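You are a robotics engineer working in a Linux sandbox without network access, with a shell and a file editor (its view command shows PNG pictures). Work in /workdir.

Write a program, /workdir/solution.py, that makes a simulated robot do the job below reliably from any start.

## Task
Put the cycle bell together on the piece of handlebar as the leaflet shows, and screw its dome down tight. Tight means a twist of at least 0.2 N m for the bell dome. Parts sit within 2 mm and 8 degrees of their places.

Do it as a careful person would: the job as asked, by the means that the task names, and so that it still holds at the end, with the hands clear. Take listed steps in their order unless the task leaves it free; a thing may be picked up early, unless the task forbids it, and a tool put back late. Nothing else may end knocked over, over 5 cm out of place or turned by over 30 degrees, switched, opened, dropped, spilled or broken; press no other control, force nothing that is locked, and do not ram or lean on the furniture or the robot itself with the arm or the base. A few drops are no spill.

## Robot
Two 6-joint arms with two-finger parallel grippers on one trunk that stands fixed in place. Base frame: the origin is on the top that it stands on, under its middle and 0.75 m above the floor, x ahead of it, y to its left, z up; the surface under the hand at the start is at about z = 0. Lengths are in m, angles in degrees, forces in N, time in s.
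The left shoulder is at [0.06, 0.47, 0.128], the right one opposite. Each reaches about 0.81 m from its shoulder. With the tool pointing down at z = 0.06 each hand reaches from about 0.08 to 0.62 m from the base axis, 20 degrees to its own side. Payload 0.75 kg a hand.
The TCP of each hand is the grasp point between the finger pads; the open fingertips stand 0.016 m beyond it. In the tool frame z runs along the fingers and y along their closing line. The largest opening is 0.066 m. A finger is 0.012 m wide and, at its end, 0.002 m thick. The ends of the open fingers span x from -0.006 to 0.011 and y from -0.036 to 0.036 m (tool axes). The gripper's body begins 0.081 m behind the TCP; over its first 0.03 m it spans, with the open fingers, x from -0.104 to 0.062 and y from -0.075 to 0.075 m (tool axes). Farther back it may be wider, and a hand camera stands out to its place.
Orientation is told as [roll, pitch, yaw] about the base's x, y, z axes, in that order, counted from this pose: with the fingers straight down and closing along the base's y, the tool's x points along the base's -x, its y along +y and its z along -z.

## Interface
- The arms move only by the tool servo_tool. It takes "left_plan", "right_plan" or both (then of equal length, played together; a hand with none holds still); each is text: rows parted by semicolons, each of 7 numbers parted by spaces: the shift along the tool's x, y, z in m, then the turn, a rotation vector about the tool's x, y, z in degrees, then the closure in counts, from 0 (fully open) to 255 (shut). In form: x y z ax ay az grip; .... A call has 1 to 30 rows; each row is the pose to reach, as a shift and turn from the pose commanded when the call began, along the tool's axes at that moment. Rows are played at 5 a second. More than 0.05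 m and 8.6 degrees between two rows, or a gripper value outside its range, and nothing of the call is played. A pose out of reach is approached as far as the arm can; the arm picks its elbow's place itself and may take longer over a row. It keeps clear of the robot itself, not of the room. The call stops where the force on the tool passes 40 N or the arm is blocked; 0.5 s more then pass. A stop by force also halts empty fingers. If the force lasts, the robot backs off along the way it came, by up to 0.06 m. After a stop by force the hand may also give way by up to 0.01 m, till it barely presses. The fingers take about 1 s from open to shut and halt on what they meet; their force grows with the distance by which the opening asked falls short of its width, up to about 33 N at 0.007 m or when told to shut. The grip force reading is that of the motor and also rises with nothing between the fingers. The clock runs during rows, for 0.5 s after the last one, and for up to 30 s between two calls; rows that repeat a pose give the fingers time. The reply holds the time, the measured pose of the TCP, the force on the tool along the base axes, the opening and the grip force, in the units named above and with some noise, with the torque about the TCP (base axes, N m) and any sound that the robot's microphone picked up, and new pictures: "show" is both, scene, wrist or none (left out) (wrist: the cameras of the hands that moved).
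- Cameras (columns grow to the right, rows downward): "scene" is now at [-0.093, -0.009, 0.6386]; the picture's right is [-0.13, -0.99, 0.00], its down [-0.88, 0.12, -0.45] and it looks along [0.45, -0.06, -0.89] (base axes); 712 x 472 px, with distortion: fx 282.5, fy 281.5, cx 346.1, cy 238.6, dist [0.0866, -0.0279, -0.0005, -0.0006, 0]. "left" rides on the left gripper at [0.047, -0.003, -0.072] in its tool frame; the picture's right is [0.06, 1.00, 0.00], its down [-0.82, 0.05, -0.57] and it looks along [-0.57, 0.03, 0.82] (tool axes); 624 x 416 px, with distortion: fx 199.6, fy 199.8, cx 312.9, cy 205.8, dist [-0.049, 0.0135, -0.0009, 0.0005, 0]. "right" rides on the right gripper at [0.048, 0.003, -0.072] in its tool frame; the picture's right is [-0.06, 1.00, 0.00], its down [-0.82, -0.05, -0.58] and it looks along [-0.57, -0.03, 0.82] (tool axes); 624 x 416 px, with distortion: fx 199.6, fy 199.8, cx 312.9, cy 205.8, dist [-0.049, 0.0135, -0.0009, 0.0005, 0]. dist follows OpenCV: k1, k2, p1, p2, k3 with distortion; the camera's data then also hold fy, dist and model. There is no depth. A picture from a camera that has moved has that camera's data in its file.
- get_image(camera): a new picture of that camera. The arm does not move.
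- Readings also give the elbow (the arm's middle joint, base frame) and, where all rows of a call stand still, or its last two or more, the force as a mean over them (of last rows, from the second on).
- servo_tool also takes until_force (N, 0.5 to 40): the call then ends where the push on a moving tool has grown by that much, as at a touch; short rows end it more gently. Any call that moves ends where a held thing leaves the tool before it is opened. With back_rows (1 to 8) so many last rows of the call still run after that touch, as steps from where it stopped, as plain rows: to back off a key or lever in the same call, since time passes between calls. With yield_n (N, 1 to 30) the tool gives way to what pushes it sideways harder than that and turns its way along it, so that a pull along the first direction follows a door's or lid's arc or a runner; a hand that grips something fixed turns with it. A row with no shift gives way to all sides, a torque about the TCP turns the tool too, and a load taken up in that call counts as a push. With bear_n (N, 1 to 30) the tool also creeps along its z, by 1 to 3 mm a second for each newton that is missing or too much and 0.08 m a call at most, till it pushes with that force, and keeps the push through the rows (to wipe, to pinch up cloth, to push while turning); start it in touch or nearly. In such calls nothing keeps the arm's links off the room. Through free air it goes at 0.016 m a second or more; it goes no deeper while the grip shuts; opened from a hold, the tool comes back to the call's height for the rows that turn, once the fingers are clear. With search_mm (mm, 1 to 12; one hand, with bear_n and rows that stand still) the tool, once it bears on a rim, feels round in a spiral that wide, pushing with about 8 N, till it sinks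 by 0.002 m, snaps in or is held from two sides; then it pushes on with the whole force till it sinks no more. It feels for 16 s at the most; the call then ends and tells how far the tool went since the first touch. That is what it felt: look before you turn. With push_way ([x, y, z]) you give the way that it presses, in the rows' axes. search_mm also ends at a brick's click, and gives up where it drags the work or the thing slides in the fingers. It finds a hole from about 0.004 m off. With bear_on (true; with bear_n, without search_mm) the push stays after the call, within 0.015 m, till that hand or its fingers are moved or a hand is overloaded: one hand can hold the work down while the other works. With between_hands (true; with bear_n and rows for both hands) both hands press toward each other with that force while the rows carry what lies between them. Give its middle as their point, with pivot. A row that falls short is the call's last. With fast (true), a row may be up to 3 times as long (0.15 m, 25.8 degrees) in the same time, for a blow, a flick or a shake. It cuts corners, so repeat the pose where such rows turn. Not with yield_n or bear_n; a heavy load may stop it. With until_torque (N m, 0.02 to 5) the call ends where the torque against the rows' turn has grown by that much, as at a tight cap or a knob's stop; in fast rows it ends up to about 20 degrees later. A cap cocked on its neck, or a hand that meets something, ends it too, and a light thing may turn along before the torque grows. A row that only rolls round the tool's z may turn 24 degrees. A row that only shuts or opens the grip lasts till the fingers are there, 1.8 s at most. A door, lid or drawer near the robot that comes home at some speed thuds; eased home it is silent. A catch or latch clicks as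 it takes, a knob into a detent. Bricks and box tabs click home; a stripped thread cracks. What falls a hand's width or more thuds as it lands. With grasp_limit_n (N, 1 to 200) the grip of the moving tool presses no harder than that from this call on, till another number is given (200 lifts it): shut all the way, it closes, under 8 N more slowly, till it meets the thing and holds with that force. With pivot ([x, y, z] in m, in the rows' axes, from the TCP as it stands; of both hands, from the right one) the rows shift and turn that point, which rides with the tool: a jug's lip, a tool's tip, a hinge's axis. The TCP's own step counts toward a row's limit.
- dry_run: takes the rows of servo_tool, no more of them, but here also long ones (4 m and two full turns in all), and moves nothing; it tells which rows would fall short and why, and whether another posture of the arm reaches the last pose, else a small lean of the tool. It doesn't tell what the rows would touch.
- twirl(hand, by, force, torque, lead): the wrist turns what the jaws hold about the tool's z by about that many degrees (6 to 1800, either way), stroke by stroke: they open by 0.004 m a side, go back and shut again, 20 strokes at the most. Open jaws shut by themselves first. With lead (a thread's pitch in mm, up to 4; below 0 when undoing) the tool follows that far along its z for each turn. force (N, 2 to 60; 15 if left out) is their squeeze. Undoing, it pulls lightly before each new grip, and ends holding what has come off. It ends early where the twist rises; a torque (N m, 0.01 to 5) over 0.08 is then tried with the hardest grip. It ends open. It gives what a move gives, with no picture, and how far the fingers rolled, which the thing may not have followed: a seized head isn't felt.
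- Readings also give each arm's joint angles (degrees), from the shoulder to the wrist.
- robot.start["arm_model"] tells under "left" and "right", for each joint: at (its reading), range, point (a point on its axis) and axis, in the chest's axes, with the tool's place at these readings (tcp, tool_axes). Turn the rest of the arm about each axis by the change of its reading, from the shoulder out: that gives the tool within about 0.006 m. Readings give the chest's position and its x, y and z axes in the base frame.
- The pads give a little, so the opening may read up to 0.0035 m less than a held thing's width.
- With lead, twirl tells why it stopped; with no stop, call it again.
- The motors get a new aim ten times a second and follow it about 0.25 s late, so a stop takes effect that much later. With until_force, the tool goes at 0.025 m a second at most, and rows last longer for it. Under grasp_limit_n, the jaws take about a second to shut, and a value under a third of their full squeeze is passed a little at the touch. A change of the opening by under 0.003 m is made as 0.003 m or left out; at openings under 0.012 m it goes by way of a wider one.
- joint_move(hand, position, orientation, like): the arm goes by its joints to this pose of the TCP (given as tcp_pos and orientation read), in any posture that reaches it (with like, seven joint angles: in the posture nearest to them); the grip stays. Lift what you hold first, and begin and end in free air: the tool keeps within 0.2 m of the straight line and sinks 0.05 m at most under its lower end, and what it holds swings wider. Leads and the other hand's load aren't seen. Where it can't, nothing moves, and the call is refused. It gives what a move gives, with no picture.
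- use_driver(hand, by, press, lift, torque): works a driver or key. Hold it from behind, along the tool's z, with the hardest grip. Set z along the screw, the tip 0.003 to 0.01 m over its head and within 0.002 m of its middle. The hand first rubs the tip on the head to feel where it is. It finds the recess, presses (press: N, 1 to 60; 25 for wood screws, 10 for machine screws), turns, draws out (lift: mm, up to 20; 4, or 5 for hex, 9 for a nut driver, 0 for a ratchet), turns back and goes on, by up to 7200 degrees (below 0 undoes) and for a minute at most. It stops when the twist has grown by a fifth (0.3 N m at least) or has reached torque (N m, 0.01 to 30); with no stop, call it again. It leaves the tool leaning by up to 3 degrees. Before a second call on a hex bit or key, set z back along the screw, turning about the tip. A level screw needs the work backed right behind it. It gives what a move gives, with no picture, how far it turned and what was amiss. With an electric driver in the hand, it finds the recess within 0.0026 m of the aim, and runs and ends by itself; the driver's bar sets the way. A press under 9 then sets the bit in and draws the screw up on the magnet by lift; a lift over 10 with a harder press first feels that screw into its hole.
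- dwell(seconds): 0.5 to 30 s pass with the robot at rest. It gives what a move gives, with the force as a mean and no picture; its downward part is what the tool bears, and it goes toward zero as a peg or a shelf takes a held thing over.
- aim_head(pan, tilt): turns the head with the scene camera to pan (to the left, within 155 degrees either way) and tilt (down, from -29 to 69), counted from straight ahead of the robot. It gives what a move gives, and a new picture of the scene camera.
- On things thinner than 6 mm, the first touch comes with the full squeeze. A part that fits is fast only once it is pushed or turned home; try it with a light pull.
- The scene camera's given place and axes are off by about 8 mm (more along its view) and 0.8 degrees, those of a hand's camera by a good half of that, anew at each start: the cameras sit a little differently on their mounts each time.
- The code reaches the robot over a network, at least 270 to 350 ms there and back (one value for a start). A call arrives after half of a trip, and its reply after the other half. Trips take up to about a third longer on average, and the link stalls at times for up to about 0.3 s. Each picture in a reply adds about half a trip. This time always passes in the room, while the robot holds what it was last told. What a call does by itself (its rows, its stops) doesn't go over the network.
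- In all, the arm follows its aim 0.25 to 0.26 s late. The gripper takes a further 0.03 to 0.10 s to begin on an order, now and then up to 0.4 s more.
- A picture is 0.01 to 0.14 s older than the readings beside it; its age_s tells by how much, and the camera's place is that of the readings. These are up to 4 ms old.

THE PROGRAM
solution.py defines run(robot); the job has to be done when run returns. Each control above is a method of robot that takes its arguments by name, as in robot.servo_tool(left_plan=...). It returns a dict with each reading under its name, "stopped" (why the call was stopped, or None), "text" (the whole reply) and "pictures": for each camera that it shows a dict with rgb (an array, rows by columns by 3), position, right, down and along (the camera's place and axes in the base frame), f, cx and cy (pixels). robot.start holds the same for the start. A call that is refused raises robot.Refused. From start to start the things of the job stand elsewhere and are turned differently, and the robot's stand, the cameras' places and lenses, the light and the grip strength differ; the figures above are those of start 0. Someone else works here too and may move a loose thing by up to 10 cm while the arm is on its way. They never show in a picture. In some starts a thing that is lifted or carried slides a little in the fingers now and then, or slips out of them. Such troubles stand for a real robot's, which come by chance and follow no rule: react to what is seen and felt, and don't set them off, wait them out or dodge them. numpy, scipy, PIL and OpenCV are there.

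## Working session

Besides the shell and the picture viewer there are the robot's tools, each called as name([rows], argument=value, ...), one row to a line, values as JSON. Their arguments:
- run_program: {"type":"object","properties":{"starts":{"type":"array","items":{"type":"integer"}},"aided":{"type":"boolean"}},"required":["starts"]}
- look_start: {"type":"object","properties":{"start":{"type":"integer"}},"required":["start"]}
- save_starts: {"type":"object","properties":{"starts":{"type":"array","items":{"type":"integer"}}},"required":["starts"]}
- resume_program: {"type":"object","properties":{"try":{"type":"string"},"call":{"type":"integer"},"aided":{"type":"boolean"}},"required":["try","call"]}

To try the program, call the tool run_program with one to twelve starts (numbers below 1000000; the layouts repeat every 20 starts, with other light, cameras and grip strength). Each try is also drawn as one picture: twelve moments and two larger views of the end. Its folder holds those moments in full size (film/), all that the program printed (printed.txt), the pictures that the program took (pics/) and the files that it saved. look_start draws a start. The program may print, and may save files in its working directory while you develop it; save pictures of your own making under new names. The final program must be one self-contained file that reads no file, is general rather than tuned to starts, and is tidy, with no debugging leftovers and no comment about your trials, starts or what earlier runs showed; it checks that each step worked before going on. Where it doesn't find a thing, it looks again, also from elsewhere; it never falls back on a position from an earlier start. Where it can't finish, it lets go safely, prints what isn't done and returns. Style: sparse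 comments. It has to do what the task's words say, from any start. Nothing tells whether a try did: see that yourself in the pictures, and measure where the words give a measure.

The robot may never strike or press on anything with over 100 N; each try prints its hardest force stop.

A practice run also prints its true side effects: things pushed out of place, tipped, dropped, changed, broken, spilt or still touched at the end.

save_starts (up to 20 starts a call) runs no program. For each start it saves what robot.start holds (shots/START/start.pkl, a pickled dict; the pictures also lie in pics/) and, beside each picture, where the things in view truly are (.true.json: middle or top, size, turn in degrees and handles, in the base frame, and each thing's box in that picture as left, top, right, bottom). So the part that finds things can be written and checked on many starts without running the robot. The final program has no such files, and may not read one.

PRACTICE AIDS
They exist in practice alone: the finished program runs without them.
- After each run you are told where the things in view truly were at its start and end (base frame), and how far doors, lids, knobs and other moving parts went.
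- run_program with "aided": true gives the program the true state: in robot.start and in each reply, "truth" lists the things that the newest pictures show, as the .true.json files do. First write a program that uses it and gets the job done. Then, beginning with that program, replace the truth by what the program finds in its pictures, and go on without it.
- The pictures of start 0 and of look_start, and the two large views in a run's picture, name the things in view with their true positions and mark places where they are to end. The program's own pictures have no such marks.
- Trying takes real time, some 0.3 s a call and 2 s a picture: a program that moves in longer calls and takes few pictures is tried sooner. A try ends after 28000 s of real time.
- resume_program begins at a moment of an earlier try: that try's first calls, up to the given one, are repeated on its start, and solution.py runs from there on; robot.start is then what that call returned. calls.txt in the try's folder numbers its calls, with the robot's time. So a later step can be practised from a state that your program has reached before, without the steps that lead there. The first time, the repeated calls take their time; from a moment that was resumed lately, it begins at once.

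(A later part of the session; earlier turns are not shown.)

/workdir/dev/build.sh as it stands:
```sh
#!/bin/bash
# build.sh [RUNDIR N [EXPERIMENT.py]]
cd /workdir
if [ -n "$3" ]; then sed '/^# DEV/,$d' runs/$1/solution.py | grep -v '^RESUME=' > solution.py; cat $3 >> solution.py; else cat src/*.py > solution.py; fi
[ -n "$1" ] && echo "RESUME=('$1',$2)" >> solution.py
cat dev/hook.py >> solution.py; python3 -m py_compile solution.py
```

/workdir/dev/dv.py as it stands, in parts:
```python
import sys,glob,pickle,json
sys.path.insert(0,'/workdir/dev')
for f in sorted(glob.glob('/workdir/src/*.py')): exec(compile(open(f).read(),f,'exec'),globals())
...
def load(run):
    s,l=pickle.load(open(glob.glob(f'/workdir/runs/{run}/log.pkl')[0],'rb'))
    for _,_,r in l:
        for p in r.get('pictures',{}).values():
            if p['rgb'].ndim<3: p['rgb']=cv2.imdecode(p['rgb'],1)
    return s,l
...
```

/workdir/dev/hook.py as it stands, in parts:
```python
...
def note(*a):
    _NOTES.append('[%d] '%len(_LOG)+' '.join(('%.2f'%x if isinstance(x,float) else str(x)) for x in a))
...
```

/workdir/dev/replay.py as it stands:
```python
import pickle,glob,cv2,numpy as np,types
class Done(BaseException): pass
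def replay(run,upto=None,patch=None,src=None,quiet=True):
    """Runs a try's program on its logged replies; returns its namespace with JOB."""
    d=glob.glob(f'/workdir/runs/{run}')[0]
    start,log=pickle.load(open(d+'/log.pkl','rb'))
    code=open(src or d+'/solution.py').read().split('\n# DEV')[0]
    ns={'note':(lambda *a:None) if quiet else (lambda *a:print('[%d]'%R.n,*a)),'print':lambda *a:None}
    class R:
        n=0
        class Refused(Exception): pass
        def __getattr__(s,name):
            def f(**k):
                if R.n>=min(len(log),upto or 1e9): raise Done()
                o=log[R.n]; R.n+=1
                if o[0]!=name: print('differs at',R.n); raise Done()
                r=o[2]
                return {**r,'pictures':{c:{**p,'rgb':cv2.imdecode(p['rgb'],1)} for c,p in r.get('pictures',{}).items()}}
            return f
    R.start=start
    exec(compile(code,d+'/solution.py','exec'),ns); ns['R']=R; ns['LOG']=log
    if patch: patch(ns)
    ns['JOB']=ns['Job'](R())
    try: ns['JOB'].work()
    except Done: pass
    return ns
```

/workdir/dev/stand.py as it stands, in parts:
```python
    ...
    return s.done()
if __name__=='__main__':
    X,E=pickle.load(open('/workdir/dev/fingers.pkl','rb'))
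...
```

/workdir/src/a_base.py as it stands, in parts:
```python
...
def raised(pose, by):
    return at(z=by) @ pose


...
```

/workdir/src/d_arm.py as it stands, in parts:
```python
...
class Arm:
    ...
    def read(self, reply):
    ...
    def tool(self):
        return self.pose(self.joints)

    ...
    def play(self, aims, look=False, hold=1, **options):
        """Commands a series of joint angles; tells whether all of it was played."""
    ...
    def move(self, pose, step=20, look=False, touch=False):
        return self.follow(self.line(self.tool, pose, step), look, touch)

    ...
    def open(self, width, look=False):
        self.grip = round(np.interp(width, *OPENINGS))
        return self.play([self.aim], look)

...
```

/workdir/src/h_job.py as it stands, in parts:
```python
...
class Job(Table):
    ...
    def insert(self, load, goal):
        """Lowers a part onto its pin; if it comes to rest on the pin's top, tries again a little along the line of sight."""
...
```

```bash
cd /workdir && cat > /tmp/j.py <<'E'
import sys,pickle; sys.path.insert(0,'/workdir/dev')
from replay import *
from multiprocessing import Pool
def one(run):
    D=[]
    def patch(ns):
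        A=ns['Arm']; old=A.follow
        def follow(s,path,look=False,touch=False):
            q0=s.joints.copy(); a0=s.aim.copy(); lead=s.lead.copy()
            r=old(s,path,look,touch)
            D.append((run,ns['R'].n,s.hand,q0,np.array(path[-1]),s.joints.copy(),a0,s.aim.copy(),lead,touch,s.bears,len(path)))
            return r
        A.follow=follow
    replay(run,patch=patch)
    return D
if __name__=='__main__':
    runs=[d.split('/')[-1] for d in sorted(glob.glob('/workdir/runs/021_*'))]
    with Pool(2) as P: D=sum(P.map(one,runs),[])
    pickle.dump(D,open('/tmp/moves.pkl','wb'))
E
OMP_NUM_THREADS=1 python3 /tmp/j.py; cat > /tmp/k.py <<'E'
import pickle,numpy as np
np.set_printoptions(precision=3,suppress=True,linewidth=200)
D=pickle.load(open('/tmp/moves.pkl','rb'))
D=[d for d in D if not d[10] and abs(d[4]-d[3]).max()<4]
print(len(D))
for j in range(6):
    ask=np.array([d[4][j]-d[3][j] for d in D]); err=np.array([d[5][j]-d[4][j] for d in D]); side=np.array([np.sign(d[6][j]-d[3][j]-d[8][j,0]) for d in D])
    rev=np.sign(ask)!=side; s='j%d band %.2f '%(j+1,np.mean([d[8][j,1] for d in D]))
    for name,m in (('tiny',abs(ask)<.02),('same<.3',~rev&(abs(ask)>.04)&(abs(ask)<.3)),('rev<.3',rev&(abs(ask)>.04)&(abs(ask)<.3)),('same>.3',~rev&(abs(ask)>.3)),('rev>.3',rev&(abs(ask)>.3))):
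        e=err[m]*np.sign(ask[m]); s+='| %s n%d %+.3f±%.3f '%(name,m.sum(),e.mean(),e.std())
    print(s)
E
python3 /tmp/k.py; cat > /tmp/g.py <<'E'
exec(open('/workdir/dev/dv.py').read())
s,l=load('021_start156')
for i in list(range(28,45))+list(range(65,75)):
    r=l[i][2]; print(i+1,[(t['centre'],t['yaw'],t['tilt']) for t in r['truth'] if 'lever' in t['name']],end='; ')
E
python3 /tmp/g.py
```

```text
599
j1 band 0.11 | tiny n171 +0.002±0.046 | same<.3 n190 -0.010±0.073 | rev<.3 n101 -0.046±0.073 | same>.3 n18 -0.032±0.128 | rev>.3 n10 -0.040±0.121 
j2 band 1.01 | tiny n16 +0.002±0.192 | same<.3 n102 +0.026±0.180 | rev<.3 n78 -0.109±0.161 | same>.3 n252 -0.047±0.273 | rev>.3 n134 -0.175±0.317 
j3 band 0.35 | tiny n6 +0.009±0.309 | same<.3 n67 +0.177±0.331 | rev<.3 n54 +0.034±0.278 | same>.3 n320 +0.042±0.370 | rev>.3 n136 +0.054±0.334 
j4 band 0.12 | tiny n127 +0.024±0.112 | same<.3 n204 +0.023±0.149 | rev<.3 n125 +0.023±0.142 | same>.3 n64 -0.042±0.255 | rev>.3 n18 -0.040±0.204 
j5 band 0.20 | tiny n4 -0.010±0.154 | same<.3 n56 +0.153±0.260 | rev<.3 n56 +0.011±0.304 | same>.3 n340 +0.063±0.303 | rev>.3 n131 -0.006±0.290 
j6 band 0.17 | tiny n108 +0.003±0.260 | same<.3 n127 +0.040±0.176 | rev<.3 n130 -0.011±0.175 | same>.3 n127 +0.094±0.306 | rev>.3 n74 -0.067±0.217 
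29 [([0.351, -0.123, 0.064], -90.0, 0)]; 30 [([0.351, -0.123, 0.058], -89.0, 1)]; 31 [([0.351, -0.123, 0.058], -90.0, 1)]; 32 [([0.351, -0.123, 0.058], -90.0, 1)]; 33 [([0.351, -0.123, 0.058], -90.0, 1)]; 34 [([0.351, -0.123, 0.058], -90.0, 1)]; 35 [([0.351, -0.123, 0.055], -90.0, 5)]; 36 [([0.351, -0.123, 0.055], -90.0, 5)]; 37 [([0.351, -0.123, 0.055], -90.0, 5)]; 38 [([0.351, -0.123, 0.055], -90.0, 5)]; 39 [([0.351, -0.123, 0.055], -90.0, 5)]; 40 [([0.351, -0.123, 0.055], -90.0, 5)]; 41 [([0.351, -0.123, 0.055], -90.0, 5)]; 42 [([0.351, -0.123, 0.055], -90.0, 5)]; 43 [([0.351, -0.123, 0.055], -90.0, 5)]; 44 [([0.351, -0.123, 0.055], -90.0, 5)]; 45 [([0.351, -0.123, 0.055], -90.0, 5)]; 66 [([0.351, -0.123, 0.055], -90.0, 3)]; 67 [([0.351, -0.123, 0.055], -90.0, 3)]; 68 [([0.351, -0.123, 0.054], -88.0, 5)]; 69 [([0.351, -0.123, 0.054], -88.0, 5)]; 70 [([0.351, -0.123, 0.054], -88.0, 5)]; 71 [([0.351, -0.123, 0.054], -88.0, 5)]; 72 [([0.351, -0.123, 0.054], -88.0, 5)]; 73 [([0.351, -0.123, 0.054], -88.0, 5)]; 74 [([0.351, -0.123, 0.054], -88.0, 5)]; 75 [([0.351, -0.123, 0.054], -88.0, 5)]; 
```

```bash
cd /workdir && cat > dev/e_wrist.py <<'E'

def experiment(J):
    arm=J.load.arm
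    arm.move(raised(arm.tool,15),3)
    def go(j,d):
        a=arm.aim.copy(); a[j]+=d; q=arm.joints.copy(); p=arm.tool[:3,3]; arm.play([a]); note('j%d'%(j+1),'%+.2f'%d,arm.joints-q,arm.tool[:3,3]-p,'lag',arm.aim-arm.joints)
    for k in range(4): go(0,0.)
    for j,st in ((3,.12),(4,.15),(1,.4),(2,.2),(0,.06)):
        for d in [1]*6+[-1]*7+[1]*3: go(j,d*st)
E
dev/build.sh 021_start156 27 dev/e_wrist.py
```

```text
(no output)
```

resume_program(try="021_start156", call=27)

```text
start 156: the program ran to its end; ended at 199 s after 85 calls; force stops 0; side effects: bell lever is still touched; picture: runs/022_start156/film.png
truly, at the start (base frame, m): red thumb lever middle [0.506, -0.072, 0.008], turned -60.0 degrees; cream gear wheel middle [0.369, 0.156, 0.005], turned -79.0 degrees; blue gear bridge middle [0.3, -0.229, 0.003], turned -44.0 degrees; bell striker middle [0.168, -0.172, 0.011], turned 10.0 degrees; bell dome middle [0.143, -0.06, 0.015], turned 23.0 degrees; striker rest middle [0.335, -0.33, 0.01], turned -90.0 degrees; bell leaflet middle [0.649, -0.205, 0.133], turned -90.0 degrees
truly, at the end (base frame, m): red thumb lever middle [0.349, -0.127, 0.091], turned -82.0 degrees; cream gear wheel middle [0.369, 0.156, 0.005], turned -79.0 degrees; blue gear bridge middle [0.3, -0.229, 0.003], turned -44.0 degrees; bell striker middle [0.168, -0.172, 0.011], turned 10.0 degrees; bell dome middle [0.143, -0.06, 0.015], turned 23.0 degrees; striker rest middle [0.335, -0.33, 0.01], turned -90.0 degrees; scrap tray middle [0.37, 0.42, 0.013], turned -90.0 degrees; new seal middle [0.28, 0.5, 0.007], turned -90.0 degrees; cracked seal middle [0.465, 0.49, 0.007], turned -90.0 degrees; bell leaflet middle [0.649, -0.205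, 0.133], turned -90.0 degrees; pump leaflet middle [0.638, 0.61, 0.133], turned -90.0 degrees
calls 112 pics 17 t 198.4 cpu 11
```

```bash
cd /workdir && grep " j[1-6] " runs/022_start156/notes.txt | cut -d' ' -f2- | sed 's/  */ /g' | cut -c1-150
```

```text
j1 +0.00 [ 0.02 -0.16 0.08 0.11 -0.16 -0.33] [-0.3 0.5 0.81] lag [-0.01 -1.89 -0.07 0.3 -0.16 -0.16]
j1 +0.00 [-0.05 -0.04 -0.11 0.17 0.07 -0.25] [0.1 0.29 0.8 ] lag [ 0.04 -1.85 0.04 0.13 -0.23 0.08]
j1 +0.00 [ 0.04 -0.02 -0.06 -0.1 0.05 0.07] [0.1 0.2 0.5] lag [-0. -1.83 0.11 0.23 -0.27 0.01]
j1 +0.00 [ 0.02 -0.09 0.08 0.04 -0.08 -0. ] [-0.3 0.1 0.3] lag [-0.02 -1.74 0.03 0.19 -0.2 0.01]
j4 +0.12 [ 0.01 -0. -0.05 0. 0.06 -0. ] [0. 0.1 0.3] lag [-0.03 -1.73 0.08 0.3 -0.26 0.02]
j4 +0.12 [-0.04 -0.03 -0.05 0.04 0. 0.02] [0.3 0.1 0.5] lag [ 0.01 -1.7 0.14 0.38 -0.26 -0.01]
j4 +0.12 [ 0.01 0. -0.04 0. 0.04 -0. ] [0. 0.1 0.2] lag [ 0.01 -1.71 0.18 0.49 -0.3 -0. ]
j4 +0.12 [ 0.05 -0.1 0.11 -0.06 -0.15 -0.02] [-0.2 0.21 0.31] lag [-0.05 -1.6 0.07 0.67 -0.15 0.02]
j4 +0.12 [-0.01 -0.01 -0.04 0.47 0.07 0.08] [-1.19 0.69 -0.01] lag [-0.04 -1.6 0.12 0.32 -0.23 -0.07]
j4 +0.12 [ 0.01 0. -0.04 0. 0.04 -0. ] [0. 0.1 0.2] lag [-0.05 -1.6 0.16 0.44 -0.27 -0.07]
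j4 -0.12 [-0.01 -0.08 0.08 0.04 -0.1 -0.03] [-0.1 0. 0.2] lag [-0.04 -1.52 0.08 0.27 -0.17 -0.04]
j4 -0.12 [ 0.03 -0.02 -0.02 0. 0.05 0.02] [-0.2 0.1 0.3] lag [-0.07 -1.49 0.1 0.15 -0.23 -0.06]
j4 -0.12 [ 0. -0.01 -0.02 0. 0.03 -0.01] [ 0. -0. 0.2] lag [-0.07 -1.48 0.12 0.03 -0.26 -0.05]
j4 -0.12 [ 0.04 -0.04 0.02 -0.1 -0.01 0.08] [-0. 0. 0.3] lag [-0.11 -1.44 0.11 0.01 -0.25 -0.13]
j4 -0.12 [-0.06 -0.02 -0.02 0.04 -0.05 0.02] [ 0.4 -0. 0.2] lag [-0.05 -1.42 0.12 -0.15 -0.2 -0.15]
j4 -0.12 [ 0.02 -0.07 0.07 -0.69 -0.04 0.3 ] [ 1.59 -1.19 0.62] lag [-0.07 -1.35 0.05 0.42 -0.16 -0.45]
j4 -0.12 [ 0.01 -0.02 -0.01 0. 0.03 0. ] [-0.1 0. 0.2] lag [-0.08 -1.33 0.05 0.3 -0.19 -0.45]
j4 +0.12 [ 0. -0.01 -0.02 0. 0.03 -0.01] [ 0. -0. 0.2] lag [-0.08 -1.31 0.07 0.42 -0.22 -0.45]
j4 +0.12 [-0. -0.03 -0.01 0.04 -0.03 0.07] [-0. 0.2 0.3] lag [-0.08 -1.28 0.08 0.5 -0.19 -0.52]
j4 +0.12 [ 0.04 -0.03 0.03 0.34 0.05 -0.49] [-1.3 0.5 -0.11] lag [-0.12 -1.25 0.06 0.29 -0.24 -0.03]
j5 +0.15 [-0.03 -0.05 0.06 0.04 -0.11 -0.05] [ 0.1 -0. 0.1] lag [-0.08 -1.2 -0. 0.24 0.01 0.02]
j5 +0.15 [-0. -0.02 -0.07 0.02 0.31 -0.03] [-0.39 -0.6 0.39] lag [-0.08 -1.18 0.06 0.22 -0.14 0.04]
j5 +0.15 [-0. 0. -0.08 0.01 0.08 -0.02] [0.1 0.1 0.4] lag [-0.08 -1.18 0.15 0.21 -0.07 0.06]
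j5 +0.15 [-0.04 -0.07 0.08 0.04 -0.11 -0.05] [ 0.1 -0.1 0.1] lag [-0.04 -1.11 0.07 0.17 0.19 0.12]
j5 +0.15 [ 0.04 0.01 -0.05 -0.11 0.55 0.08] [-0.79 -1.4 0.09] lag [-0.08 -1.12 0.11 0.28 -0.2 0.04]
j5 +0.15 [-0.01 -0. -0.04 0. 0.04 -0.02] [ 0.1 -0. 0.2] lag [-0.07 -1.12 0.15 0.27 -0.09 0.06]
j5 -0.15 [ 0.01 -0.02 0. 0. 0.01 0.01] [-0.1 0. 0.1] lag [-0.08 -1.1 0.14 0.27 -0.25 0.05]
j5 -0.15 [-0.01 -0.05 0.04 0.04 -0.08 -0.03] [0. 0.1 0.2] lag [-0.07 -1.05 0.1 0.23 -0.32 0.08]
j5 -0.15 [-0. 0.02 0.13 -0. -0.42 0.22] [ 0.39 0.7 -0.69] lag [-0.07 -1.07 -0.02 0.23 -0.05 -0.14]
j5 -0.15 [ 0. -0.04 0.01 0. 0.04 -0. ] [-0.1 -0.1 0.3] lag [-0.07 -1.02 -0.03 0.23 -0.24 -0.13]
j5 -0.15 [ 0.02 0.04 -0.15 0.01 0.11 -0. ] [0.1 0.4 0.4] lag [-0.09 -1.07 0.12 0.22 -0.49 -0.13]
j5 -0.15 [-0. -0.08 0.11 -0.01 -0.55 0.1 ] [0.69 1.21 0.22] lag [-0.09 -0.99 0.01 0.23 -0.09 -0.23]
j5 -0.15 [-0.01 -0.01 0.02 0. -0.01 -0.01] [ 0. -0.1 0. ] lag [-0.08 -0.97 -0.01 0.23 -0.23 -0.23]
j5 +0.15 [ 0. -0.01 -0.01 0. 0.02 -0. ] [ 0. -0. 0.1] lag [-0.08 -0.97 -0. 0.23 -0.1 -0.22]
j5 +0.15 [-0.01 -0.08 0.1 0.03 -0.1 0.08] [-0.1 -0.1 0.1] lag [-0.07 -0.89 -0.1 0.19 0.15 -0.3 ]
j5 +0.15 [ 0.04 0.01 -0.09 -0.06 0.5 0.05] [-0.69 -1. 0.29] lag [-0.11 -0.9 -0.01 0.25 -0.2 -0.35]
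j2 +0.40 [ 0.03 -0.02 0.02 -0.1 -0.04 0.07] [0.1 0. 0.1] lag [-0.14 -0.48 -0.03 0.36 -0.16 -0.42]
j2 +0.40 [-0.05 -0.01 -0.01 0.25 -0.01 -0.16] [-0.3 0.19 -0. ] lag [-0.08 -0.07 -0.02 0.11 -0.16 -0.27]
j2 +0.40 [-0.01 0.02 -0. -0. -0.01 -0.01] [ 0.1 -0. -0.1] lag [-0.07 0.31 -0.02 0.11 -0.14 -0.26]
j2 +0.40 [ 0.04 0.2 0.1 -0.36 -0.09 0.24] [ 0.49 -0.59 -1.91] lag [-0.12 0.51 -0.12 0.46 -0.06 -0.5 ]
j2 +0.40 [-0.01 0.49 -0.05 -0.02 0.05 -0.21] [-0. -0.2 -3.63] lag [-0.11 0.42 -0.07 0.48 -0.1 -0.28]
j2 +0.40 [-0.02 0.29 0.09 0.05 -0.05 -0.07] [-0.3 -0.4 -2.82] lag [-0.09 0.52 -0.16 0.43 -0.05 -0.21]
j2 -0.40 [ 0. 0.01 0.01 -0. -0.02 0. ] [-0. 0. -0.1] lag [-0.09 0.12 -0.17 0.43 -0.04 -0.22]
j2 -0.40 [ 0.03 0.04 -0.03 0.1 0.04 -0.02] [-0.4 0.3 -0.2] lag [-0.11 -0.32 -0.14 0.33 -0.07 -0.2 ]
j2 -0.40 [-0.03 -0.01 0.01 0.04 -0.1 -0.04] [0.2 0.2 0. ] lag [-0.09 -0.71 -0.15 0.29 0.03 -0.16]
j2 -0.40 [-0.01 0.01 -0.05 0.06 0.18 0.06] [-0.3 -0.3 0.09] lag [-0.08 -1.12 -0.1 0.23 -0.16 -0.22]
j2 -0.40 [-0. -0. -0.08 0.01 0.08 -0.02] [0.1 0.1 0.4] lag [-0.08 -1.52 -0.02 0.23 -0.24 -0.2 ]
j2 -0.40 [ 0.02 -0.41 0.07 -0.07 -0.24 -0.01] [0.4 0.61 2.93] lag [-0.1 -1.52 -0.1 0.29 0.01 -0.19]
j2 -0.40 [-0.02 -0.08 -0.02 0.03 0.31 -0.05] [-0.39 -0.9 0.6 ] lag [-0.07 -1.84 -0.08 0.27 -0.3 -0.14]
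j2 +0.40 [ 0.02 -0.02 -0.04 -0.06 -0.07 0.03] [0.3 0.4 0.41] lag [-0.09 -1.42 -0.03 0.32 -0.23 -0.17]
j2 +0.40 [-0.02 -0.01 -0.02 0.1 0.08 0.03] [-0.2 -0.1 0.1] lag [-0.07 -1.02 -0.01 0.22 -0.32 -0.2 ]
j2 +0.40 [-0.01 -0.09 0.06 -0.02 -0.2 -0.01] [0.3 0.3 0.41] lag [-0.06 -0.53 -0.07 0.24 -0.11 -0.19]
j3 +0.20 [ 0.01 -0.04 0.08 -0.11 -0.07 0.06] [ 0.1 -0.2 0. ] lag [-0.07 -0.49 0.05 0.35 -0.04 -0.25]
j3 +0.20 [-0.01 0.03 0.24 -0.01 -0.03 0.14] [-0.6 -1. -1.51] lag [-0.07 -0.52 0.01 0.36 -0.01 -0.4 ]
j3 +0.20 [-0. 0. 0.03 0.19 0.06 0.02] [-0.7 -0. -0.31] lag [-0.06 -0.53 0.18 0.16 -0.08 -0.42]
j3 +0.20 [ 0.02 0.02 -0.01 -0.04 0.09 0.03] [-0.1 -0.2 -0.1] lag [-0.08 -0.55 0.4 0.21 -0.16 -0.45]
j3 +0.20 [-0.02 -0.03 0.26 0.03 -0.08 -0.38] [-0.6 -0.9 -1.11] lag [-0.06 -0.52 0.34 0.18 -0.09 -0.07]
j3 +0.20 [-0.01 0.03 0.34 0.01 0.06 -0.05] [-1.1 -1.7 -2.02] lag [-0.05 -0.55 0.2 0.17 -0.15 -0.02]
j3 -0.20 [ 0. -0.02 0.05 -0. -0.03 0.01] [-0.1 -0.1 -0.1] lag [-0.05 -0.53 -0.05 0.17 -0.12 -0.03]
j3 -0.20 [ 0. -0.03 0.03 0. 0. 0. ] [-0.1 -0.1 0.1] lag [-0.06 -0.5 -0.28 0.17 -0.13 -0.03]
j3 -0.20 [ 0.03 -0.04 -0.13 -0.01 -0.03 0.11] [0.3 0.8 1.01] lag [-0.09 -0.46 -0.35 0.18 -0.1 -0.14]
j3 -0.20 [-0.03 0.02 -0.42 0.08 0.29 -0.13] [0.7 0.89 1.9 ] lag [-0.06 -0.48 -0.13 0.11 -0.39 -0.01]
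j3 -0.20 [ 0.02 -0.03 0.02 -0.07 -0.1 0.14] [0.2 0.2 0.21] lag [-0.08 -0.45 -0.35 0.17 -0.29 -0.15]
j3 -0.20 [ 0. 0. -0.04 -0.21 -0.02 0.18] [ 0.7 -0.1 0.31] lag [-0.08 -0.45 -0.51 0.38 -0.27 -0.33]
j3 -0.20 [-0. 0.03 -0.44 0.05 0.1 0. ] [1. 1.59 2.01] lag [-0.08 -0.48 -0.27 0.33 -0.37 -0.33]
j3 +0.20 [ 0.01 -0.04 0.04 -0.06 -0.12 0.04] [0.2 0.2 0.21] lag [-0.09 -0.44 -0.1 0.39 -0.25 -0.37]
j3 +0.20 [ 0.01 0.02 0.06 0.04 -0.18 -0.1 ] [-0. 0.4 -0.4] lag [-0.1 -0.46 0.04 0.35 -0.07 -0.27]
j3 +0.20 [0.03 0.02 0.02 0.09 0.02 0.09] [-0.5 0.1 -0.3] lag [-0.12 -0.47 0.22 0.26 -0.09 -0.36]
j1 +0.06 [-0.02 -0. 0.01 0. -0.01 -0.02] [ 0.1 -0.1 0. ] lag [-0.04 -0.47 0.21 0.26 -0.09 -0.35]
j1 +0.06 [ 0. -0.02 0.04 -0. -0.01 0.01] [-0.1 -0.1 0. ] lag [ 0.01 -0.44 0.17 0.26 -0.07 -0.35]
j1 +0.06 [-0.01 -0.01 0.03 -0. -0.03 -0. ] [ 0. -0.1 -0.1] lag [ 0.08 -0.43 0.14 0.26 -0.05 -0.35]
j1 +0.06 [-0.06 -0. 0.01 0.11 0.02 -0.1 ] [ 0. -0.21 -0.1 ] lag [ 0.2 -0.43 0.13 0.15 -0.07 -0.25]
j1 +0.06 [ 0.16 0.01 0.23 -0.09 -0.08 -0.05] [-1.31 -0.09 -1.2 ] lag [ 0.09 -0.44 -0.1 0.25 0.01 -0.2 ]
j1 +0.06 [ 0.12 0. -0.01 -0. 0.01 0.02] [-0.71 0.61 -0. ] lag [ 0.04 -0.45 -0.09 0.25 -0. -0.22]
j1 -0.06 [ 0.05 -0.03 0.07 -0.11 -0.08 0.1 ] [-0.1 0.01 -0.1 ] lag [-0.08 -0.42 -0.17 0.36 0.07 -0.32]
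j1 -0.06 [ 0. -0.02 0.04 -0. -0.01 0.01] [-0.1 -0.1 0. ] lag [-0.14 -0.39 -0.21 0.36 0.09 -0.33]
j1 -0.06 [ 0. 0.01 0.01 -0. -0.02 0. ] [-0. 0. -0.1] lag [-0.2 -0.4 -0.22 0.36 0.1 -0.33]
j1 -0.06 [-0.03 -0.03 0.05 0.01 -0.04 -0.13] [ 0.1 -0.2 0. ] lag [-0.23 -0.37 -0.26 0.35 0.14 -0.2 ]
j1 -0.06 [-0.02 -0.01 -0. 0. 0.01 -0.02] [ 0.1 -0.1 0.1] lag [-0.27 -0.36 -0.26 0.35 0.13 -0.18]
j1 -0.06 [-0.15 -0.05 0.03 0.01 -0.01 -0.15] [ 0.81 -0.81 0.2 ] lag [-0.18 -0.31 -0.29 0.34 0.14 -0.03]
j1 -0.06 [-0.11 0.06 -0.07 0.09 0.08 0.14] [ 0.51 -0.41 -0.21] lag [-0.13 -0.37 -0.22 0.25 0.07 -0.17]
j1 +0.06 [-0.11 0.01 -0.23 0.09 0.33 -0.18] [ 0.51 -0.41 1. ] lag [ 0.04 -0.38 0.01 0.16 -0.26 0.01]
j1 +0.06 [ 0. 0.03 -0.08 0. 0.05 -0.01] [0.1 0.2 0.2] lag [ 0.09 -0.41 0.09 0.16 -0.32 0.01]
j1 +0.06 [ 0.01 0. -0.04 0. 0.04 -0. ] [0. 0.1 0.2] lag [ 0.15 -0.41 0.13 0.16 -0.36 0.01]
```

```bash
cd /workdir && dev/build.sh && wc -l src/*.py solution.py && cat dev/build.sh && cat src/h_job.py
```

```text
   108 src/a_base.py
   293 src/b_shapes.py
   136 src/c_vision.py
   170 src/c_wfind.py
   195 src/d_arm.py
   135 src/e_plan.py
    49 src/f_load.py
   199 src/g_table.py
   410 src/h_job.py
  1740 solution.py
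  3435 total
#!/bin/bash
# build.sh [RUNDIR N [EXPERIMENT.py]]
cd /workdir
if [ -n "$3" ]; then sed '/^# DEV/,$d' runs/$1/solution.py | grep -v '^RESUME=' > solution.py; cat $3 >> solution.py; else cat src/*.py > solution.py; fi
[ -n "$1" ] && echo "RESUME=('$1',$2)" >> solution.py
cat dev/hook.py >> solution.py; python3 -m py_compile solution.py
# ---------------------------------------------------------------- the job

RELAY_COST = 4
HOVER = POST_TOP + 12
# A part let go this far above its place slides home by itself.
SLIDE = 2.5
# The dome's thread takes about three turns.
THREAD, STROKE = 1080, 150
TIGHT, ENOUGH = .2, .5


class Job(Table):
    def __init__(self, robot):
        super().__init__(robot)
        self.load = self.lost_at = None
        self.turned, self.twist = 0., 0.

    # ------------------------------------------------------------ choosing how

    def free_spots(self, part):
        things = [thing._replace(margin=4) for thing in self.obstacles(None, part)]
        ring = np.concatenate([np.c_[circle(r, n=36), np.full(36, 2)] for r in np.linspace(0, part.radius + 32, 6)])
        spots = [at(x, y) for x in range(125, 420, 35) for y in range(-210, 211, 35)]
        spots = [spot for spot in spots if crowding(apply(spot, ring), things) < .5]
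        return sorted(spots, key=lambda spot: max(gap(spot, at(*shoulder(hand))) for hand in SIDE))

    def plan(self, part):
        """The best way to bring a part to its place, or else to lay it down so that it is nearer to that. Tells which."""
        place, holds, starts, ends = self.places[part], holds_on(part), [], []
        for arm in self.arms:
            starts.append(options(arm, part, place, self.obstacles(arm, part), holds))
            found = options(arm, part, self.stand_for(arm) @ raised(part.goal, SLIDE), self.obstacles(arm, part, 4),
                            [hold for hold in holds if hold.mounts], [SPARE_TO_LET_GO], HOVER - part.goal[2, 3])
            ends.append({hold: end._replace(cost=end.cost + hold.blindness) for hold, end in found.items()})
        direct = cheapest([way._replace(cost=way.cost + (arm.stand is None))
                           for arm, way in zip(self.arms, map(best_way, self.arms, starts, ends))])
        best, things = direct, self.obstacles(None, part, 12)

        def through(pose, ways):
            return cheapest([best_way(arm, found, options(arm, part, pose, things, shortlist(found, part, pose)))
                             for arm, found in zip(self.arms, ways)])

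        floor = RELAY_COST + sum(min([o.cost for found in ways for o in found.values()], default=NO_WAY) for ways in (starts, ends))
        for rest in sorted(part.rests, key=turns_to_stand):
            ahead = 15 * turns_to_stand(rest) + 30 * (turns_to_stand(rest) >= turns_to_stand(place) > 0)
            for k, spot in enumerate(self.free_spots(part)[:24:2]):
                for pose in part.headings(rest, 30):
                    if best.cost < floor + ahead + 1 + k:
                        break
                    there = through(spot @ pose, starts)
                    if there.cost + ahead < best.cost:
                        cost = there.cost + RELAY_COST + (ahead or through(spot @ pose, ends).cost)
                        best = cheapest([best, there._replace(cost=cost)])
        if best.cost >= NO_WAY:
            self.fallen.add(part)
            raise Trouble("no hand can take the %s where it lies" % part.name)
        note(" plan", best.arm.hand, "final" if best is direct else "RELAY to tilt %d" % tilt_of(best.end.pose), best.cost, tuple(best.hold.grip), "lean", best.hold.lean, "open", best.start.opening, "costs", best.start.cost, best.end.cost, best.end.pose[:2, 3])
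        return best, best is direct

    def choose(self, part):
        """Plans, and plans again after the chosen hand has had a close look."""
        if part in self.fallen:
            self.examine(part)
            return self.plan(part)
        inspected = None
        for _ in range(5):
            way, final = self.plan(part)
            if way.arm is inspected:
                break
            arm, before = way.arm, self.places[part]
            self.take_turn(arm)
            expected = self.places[part]
            tool = at(*(expected - before)[:2, 3]) @ way.start.tool
            arm.open(min(WIDE, way.start.opening + 10))
            self.travel(arm, arm.within_reach(backed(tool, 85 / abs(tool[2, 2]))))
            if not self.note_places(arm.picture(), arm, part):
                del self.places[part]
                self.fallen.add(part)
                raise Trouble("the %s is not where it was seen" % part.name)
            inspected = arm if gap(self.places[part], expected) < 30 else None
        return way, final

    # ------------------------------------------------------------ picking and laying down

    def close_in(self, arm, tool, within=1.2):
        for k in range(8):
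            done = arm.move(tool, .6 if k else 1.5)
            miss = (arm.tool - tool)[:3, 3]
            note("  at", miss, arm.reply[arm.hand + "_wrist_force"])
            if np.hypot(*miss[:2]) < within + .15 * k and -2.5 < miss[2] < 1 + .15 * k + 2 * arm.bears:
                return
            if not done or k and np.linalg.norm(miss) > 6:
                break
        raise Trouble("the %s hand does not get to its place" % arm.hand)

    def pick(self, part, way):
        self.take_turn(way.arm)
        arm, pose, hold = way.arm, way.start.pose, inv(way.start.pose) @ way.start.tool
        planned = apply(inv(hold), way.hold.grip[:3]) - TIP
        arm.open(way.start.opening)
        self.travel(arm, arm.within_reach(backed(pose @ hold, 32)), but=part)
        pose = self.refit(arm, part, pose, 12)
        arm.move(backed(pose @ hold, 10), 5, look=True)
        pose = self.refit(arm, part, pose, 6)
        for _ in range(3):
            self.close_in(arm, pose @ hold)
            arm.relax()
            load = Load(arm, part, way.hold, pose)
            self.fallen.add(part)
            arm.shut(look=True)
            load.look(first=True)
            miss = load.contact - planned
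            note("  width", arm.width, arm.reply[arm.hand + "_finger_force"], "miss", miss)
            if load.quality > .25 and abs(miss[0]) < 3 and miss[2] < 2.5:
                break
            arm.open(way.start.opening, look=True)
            pose = self.refit(arm, part, load.pose, 6)
        else:
            raise Trouble("the %s gives no good grip" % part.name)
        self.load = load
        del self.places[part]
        arm.move(raised(arm.tool, 20) if pose[2, 3] > 35 else backed(arm.tool, 20), 4, look=True)
        load.look()
        return load

    def let_go(self, arm, upward):
        self.load = None
        arm.relax()
        arm.open(min(WIDE, arm.width + 1 + SPARE_TO_LET_GO))
        near, far = [raised(arm.tool, by) if upward else backed(arm.tool, by) for by in (12, 30)]
        arm.follow(arm.line(arm.tool, near, 1.5) + arm.line(near, arm.within_reach(far), 8))

    def put_down(self, load, pose, look=True):
        arm, part = load.arm, load.part

        def lowest():
            return apply(arm.tool, load.points())[:, 2].min()

        self.travel(arm, load.tool_for(raised(pose, 14)), load, look)
        if look:
            load.look()
        arm.move(load.tool_for(raised(pose, 8)), 2)
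        for _ in range(4):
            if lowest() > .8 and not arm.bears:
                arm.move(raised(arm.tool, -lowest() - .5), 1.2, touch=True)
        note("  down", lowest(), part.lowest(load.pose), tilt_of(load.pose), arm.reply[arm.hand + "_wrist_force"])
        if not load.is_held:
            raise Trouble("the %s slipped out" % part.name)
        self.places[part] = at(*(load.pose - pose)[:2, 3]) @ pose
        if look and tilt_of(pose) < 1 and part.lowest(load.pose) < 2.5:
            self.fallen.discard(part)
        self.let_go(arm, False)

    def set_aside(self, load):
        """Lays a part down on a free spot, as it is held."""
        arm, part = load.arm, load.part
        if gap(load.pose, arm.stand) < 45:
            arm.move(arm.within_reach(raised(arm.tool, max(0, HOVER - part.lowest(load.pose)))), 3, touch=True)
        things, hold = self.obstacles(arm, part, 12), Hold(load.hold.grip, 0)
        hold.pose = inv(load.held)
        for rest in part.rests:
            for spot in sorted(self.free_spots(part), key=lambda spot: gap(spot, load.pose))[:12]:
                found = [options(arm, part, spot @ pose, things, [hold]).get(hold) for pose in part.headings(rest, 30)]
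                best = min(filter(None, found), key=lambda o: o.cost, default=None)
                if best is not None and best.cost < 8:
                    return self.put_down(load, best.pose, look=False)
        raise Trouble("there is no room for the %s" % part.name)

    # ------------------------------------------------------------ mounting

    def offset(self, load, goal):
        """Looks; gives the goal in the base frame and the held part's shift and turn from it."""
        load.look()
        stand = self.sight(load.arm, load)
        seen = inv(stand) @ load.pose
        note("  offset", (seen - goal)[:3, 3], untwist(inv(goal) @ seen)[3:], "over entry", (seen - goal)[2, 3] - load.part.entry, load.arm.reply[load.arm.hand + "_wrist_force"])
        return stand @ goal, (seen - goal)[:3, 3], np.linalg.norm(untwist(inv(goal) @ seen)[3:])

    def line_up(self, load, goal):
        """Brings a part to just over its pin; gives the goal in the base frame and the part's height over it."""
        arm, part = load.arm, load.part
        for k in range(9):
            target, shift, askew = self.offset(load, goal)
            tool, aside, over = load.tool_for(raised(target, SLIDE)), np.hypot(*shift[:2]), shift[2] - part.entry
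            crowded = crowding(apply(tool, gripper_points(round(arm.width))), self.obstacles(arm, part, 1))
            if load.quality < .2 or strain(arm, tool) + crowded >= NO_WAY or tilt_of(tool @ DOWN) > 50:
                raise Trouble("the %s sits badly in the fingers" % part.name)
            if aside < .4 + .06 * k and .5 < over < 7 and askew < 2.5 or aside < 2 and over < -3:
                break
            height = over if over > 10 and (aside > 4 or askew > 5) else np.clip(over - 1, 2.5, 7)
            arm.move(load.tool_for(raised(target, part.entry + height)), .5 if abs(over - height) < 3 else 2, look=True)
        return target, shift[2]

    def insert(self, load, goal):
        """Lowers a part onto its pin; if it comes to rest on the pin's top, tries again a little along the line of sight."""
        arm, entry = load.arm, load.part.entry
        self.travel(arm, arm.within_reach(load.tool_for(raised(arm.stand @ goal, HOVER - goal[2, 3]))), load)
        sight = unit((inv(arm.stand) @ arm.tool)[:2, 0])
        for nudge in (0, 0, 1, -1):
            target, height = self.line_up(load, at(*sight * nudge) @ goal)
            for _ in range(5):
                inside = height < entry - 2.5
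                arm.move(load.tool_for(raised(target, -1 if inside else max(entry - 6, -1))), 1.5 if inside else .6, look=True, touch=True)
                target, (_, _, height), _ = self.offset(load, goal)
                if height < 1.2 or arm.bears and (height > entry - 2.5 or inside and height < 4.5):
                    break
            if height < max(entry - 7, min(4.5, entry - 2.5)):
                return
            note("  NOT IN")
            arm.move(raised(arm.tool, entry + 5 - height), 1.5, look=True, touch=True)
        raise Trouble("the %s does not go onto its pin" % load.part.name)

    def mount(self, part):
        near, self.lost_at = self.lost_at, None
        self.seek(part, near)
        for _ in range(6):
            way, final = self.choose(part)
            way.hold.failures += 1
            load = self.pick(part, way)
            if final:
                goal = min([part.goal @ twin for twin in part.twins], key=lambda g: abs(wrap(yaw_of(g) - yaw_of(way.end.pose))))
                self.insert(load, goal)
                self.let_go(load.arm, True)
                self.seated[part] = goal
                self.fallen.discard(part)
                return
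            self.put_down(load, way.end.pose)
            way.hold.failures -= 1
        raise Trouble("the %s could not be brought into a good grip" % part.name)

    # ------------------------------------------------------------ checking and straightening

    def review(self, arm, part, yaw):
        """Looks at the bell with the hand turned to yaw; gives the poses on the stand of the part and the lever, where seen."""
        point = apply(arm.stand, (-8, 0, 60))
        spins = wrap(yaw - arm.heading(point) + np.array([0, 25, -25]))
        arm.open(WIDE)
        picture = self.look_at(arm, point, (50, 65, 85), spins, False)
        stand, seen = self.sight(arm), {}
        for other in {part, LEVER} if picture else ():
            goal, axes = stand @ self.seated[other], level_axes(other.shape, stand @ self.seated[other])
            axes[:2, 3] = goal[:2, 3]
            sigma = (.7, .7, 2, 2, 2, 12) if other is part else (.3, .3, .5, .5, .5, 12)
            yaws = range(-30, 31, 10) if other is LEVER else range(-75, 91, 15) if other is STRIKER else [0]
            starts = [raised(goal, z) @ at(yaw=turned) for z in ((0, 4) if other is part else (0,)) for turned in yaws]
            others = self.fixtures(stand, other)[1:]
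            fit = max([picture.fit(other.shape, start, sigma, (4, 3, 2, 2), others, axes=axes) for start in starts], key=evidence)
            note("  RESULT", other.name, (fit.pose - goal)[:3, 3], untwist(inv(goal) @ fit.pose)[3:], fit.quality, fit.seen)
            if fit.quality > .3 and fit.seen > 15:
                seen[other] = inv(stand) @ fit.pose
        return seen

    def straighten(self, part, seen):
        """Turns a part on its pin, from where it is seen to its place."""
        goal, ways = self.seated[part], []
        askew = wrap(yaw_of(seen) - yaw_of(goal), part.period)
        for arm in self.arms:
            things, pose = self.obstacles(arm, part, 5), self.stand_for(arm) @ goal @ at(yaw=askew)
            holds = [hold for hold in holds_on(part) if abs(hold.lean) <= 36 and hold.grip.handle == (part is LEVER)]
            for hold, start in options(arm, part, pose, things, holds).items():
                end = option(arm, hold, start.pose @ at(yaw=-askew), things, SPARES[1:], 20)
                ways.append(Way(start.cost + end.cost + (arm.stand is None), arm, hold, start, end))
        cost, arm, hold, start, _ = cheapest(ways)
        note(" STRAIGHTEN", part.name, askew, cost, hold and (hold.grip, hold.lean))
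        if cost >= NO_WAY:
            raise Trouble("the %s cannot be reached to be turned" % part.name)
        place = inv(self.stand_for(arm)) @ start.pose
        self.take_turn(arm)
        arm.open(start.opening)
        self.travel(arm, arm.within_reach(backed(arm.stand @ place @ hold.pose, 25)))
        arc = [place @ at(yaw=-yaw) @ hold.pose for yaw in np.linspace(0, askew, int(abs(askew) / 3) + 3)]
        stand = self.sight(arm)
        self.close_in(arm, stand @ arc[0])
        arm.shut(8)
        arm.follow([arm.solve(stand @ tool) for tool in arc], touch=True)
        # The open hand finds its place more exactly; closing there centres the part.
        arm.open(hold.grip.width + SPARES[1], look=True)
        self.close_in(arm, self.sight(arm) @ arc[-1], .5)
        arm.shut(8)
        self.let_go(arm, False)

    def verify(self, part):
        """Sees that a part is down on its pin and that all stands straight."""
        for yaw, allowed in ((0, 4.5), (70, 5), (-70, 5.5), (0, 6), (180, 6.5), (0, 7)):
            arm = min(self.arms, key=lambda a: gap(a.tool, self.stand) + 1000 * (a.stand is None))
            seen = self.review(arm, part, yaw)
            down = part in seen and seen[part][2, 3] < part.goal[2, 3] + 2.5 and tilt_of(seen[part]) < 6
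            if not down and yaw == -70 and self.turned == 0:
                del self.seated[part]
                self.fallen.add(part)
                self.lost_at = self.stand[:3, 3]
                raise Trouble("the %s is not seated" % part.name)
            askew = [p for p in (LEVER, STRIKER) if p in seen and abs(wrap(yaw_of(seen[p]) - yaw_of(p.goal), p.period)) > allowed]
            if down and askew:
                self.straighten(askew[0], seen[askew[0]])
            elif down and LEVER in seen:
                return
        raise Trouble("the parts are not seen to sit straight")

    # ------------------------------------------------------------ screwing

    def over_dome(self, arm, stand, height):
        """The tool's pose at the start of a stroke, with its fingertips at a height on the dome as it was put on."""
        pose = stand @ raised(DOME.goal, height + TIP[2]) @ DOWN
        return pose @ at(yaw=-STROKE - arm.solve(pose)[5])

    def tighten(self, arm):
        """Turns on in small steps with the hardest grip, till it is enough or the pads slip; gives the greatest twist felt."""
        arm.shut()
        twists = [min(arm.torque, 0.)]
        while len(twists) < 24 and max(twists) - .15 < twists[-1] < ENOUGH and arm.aim[5] < JOINT_HIGH[5]:
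            arm.roll(arm.aim[5] + 1.2, .6)
            twists.append(arm.torque)
        note("   tighten", np.array(twists))
        return max(twists)

    def screw(self):
        arm = max(self.arms, key=lambda a: slack(a.solve(self.over_dome(a, self.stand, 25))))
        self.take_turn(arm)
        arm.open(WIDE)
        self.travel(arm, arm.within_reach(self.over_dome(arm, arm.stand, 34)))
        drag = .1
        for _ in range(8):
            depth = 6 - min(self.turned, THREAD) / 450
            arm.move(self.over_dome(arm, self.sight(arm), depth + 14), 4, look=True)
            self.close_in(arm, self.over_dome(arm, self.sight(arm), depth))
            arm.relax()
            arm.shut(18)
            if abs(arm.width - 58) > 3:
                raise Trouble("the dome is not in the fingers")
            arm.relax(press=4 if self.turned < 400 else 1)
            start = arm.joints[5]
            free = arm.roll(STROKE, 10, until_torque=.2)
            self.turned += arm.joints[5] - start
            note("  stroke", self.turned, arm.width, arm.reply[arm.hand + "_finger_force"], "tip", apply(inv(arm.stand) @ arm.tool, [0, 0, 15.7]), arm.torque)
            if free and self.turned < THREAD + 100:
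                drag = np.clip(arm.torque, .05, .15)
            elif self.turned > THREAD / 2:
                self.twist = self.tighten(arm) - drag
            else:
                # Stiff this early, the dome sits askew on its thread: it is turned back to start again.
                start = arm.joints[5]
                arm.roll(-STROKE, 10, until_torque=.4)
                self.turned = max(0, self.turned + arm.joints[5] - start)
            if self.twist < TIGHT:
                arm.relax()
            arm.open(WIDE)
            arm.move(arm.within_reach(raised(arm.tool, 20)), 4)
            if self.twist > TIGHT + .1:
                return
            arm.roll(-STROKE, 20)
        raise Trouble("the dome does not come tight")

    # ------------------------------------------------------------ the whole

    def recover(self):
        """Frees the hands after a step that did not work."""
        load = self.load
        if load is not None:
            load.arm.relax()
            if load.is_held:
                self.set_aside(load)
            else:
                self.load, self.lost_at = None, load.pose[:3, 3]
        for arm in self.arms:
            if arm.tool[2, 3] < 130 and (load is None or arm.grip == 255):
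                arm.relax()
                if arm.grip == 255 and load is None:
                    arm.open(min(WIDE, arm.width + 8))
                arm.move(arm.within_reach(backed(arm.tool, 30)), 4, touch=True)

    def persist(self, step, *what, tries=8):
        """Repeats a step until it works; tells whether it did."""
        for k in range(tries):
            try:
                if k:
                    self.recover()
                note("=====", step.__name__, *[p.name for p in what])
                step(*what)
                return True
            except (Trouble, self.robot.Refused) as trouble:
                note("TROUBLE", trouble)
                print("Trouble: %s." % trouble)
        return False

    def assemble(self, part):
        if part not in self.seated:
            self.mount(part)
        self.verify(part)

    def retire(self):
        if self.load is not None:
            self.let_go(self.load.arm, True)
        for arm in self.arms:
            self.park(arm)

    def work(self):
        undone = ["put on the " + part.name for part in PARTS] + ["screw the dome tight", "see that all sits straight"]
        steps = [(self.assemble, part) for part in PARTS] + [(self.screw,), (self.verify, DOME)]
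        if self.persist(self.find_stand, tries=2):
            while steps and self.persist(*steps.pop(0)):
                undone.pop(0)
        if undone:
            self.persist(self.recover, tries=2)
        self.persist(self.retire, tries=3)
        print("Not done: %s." % "; ".join(undone) if undone else "The bell is together; its dome took a twist of %.2f N m." % self.twist)


def run(robot):
    Job(robot).work()
```

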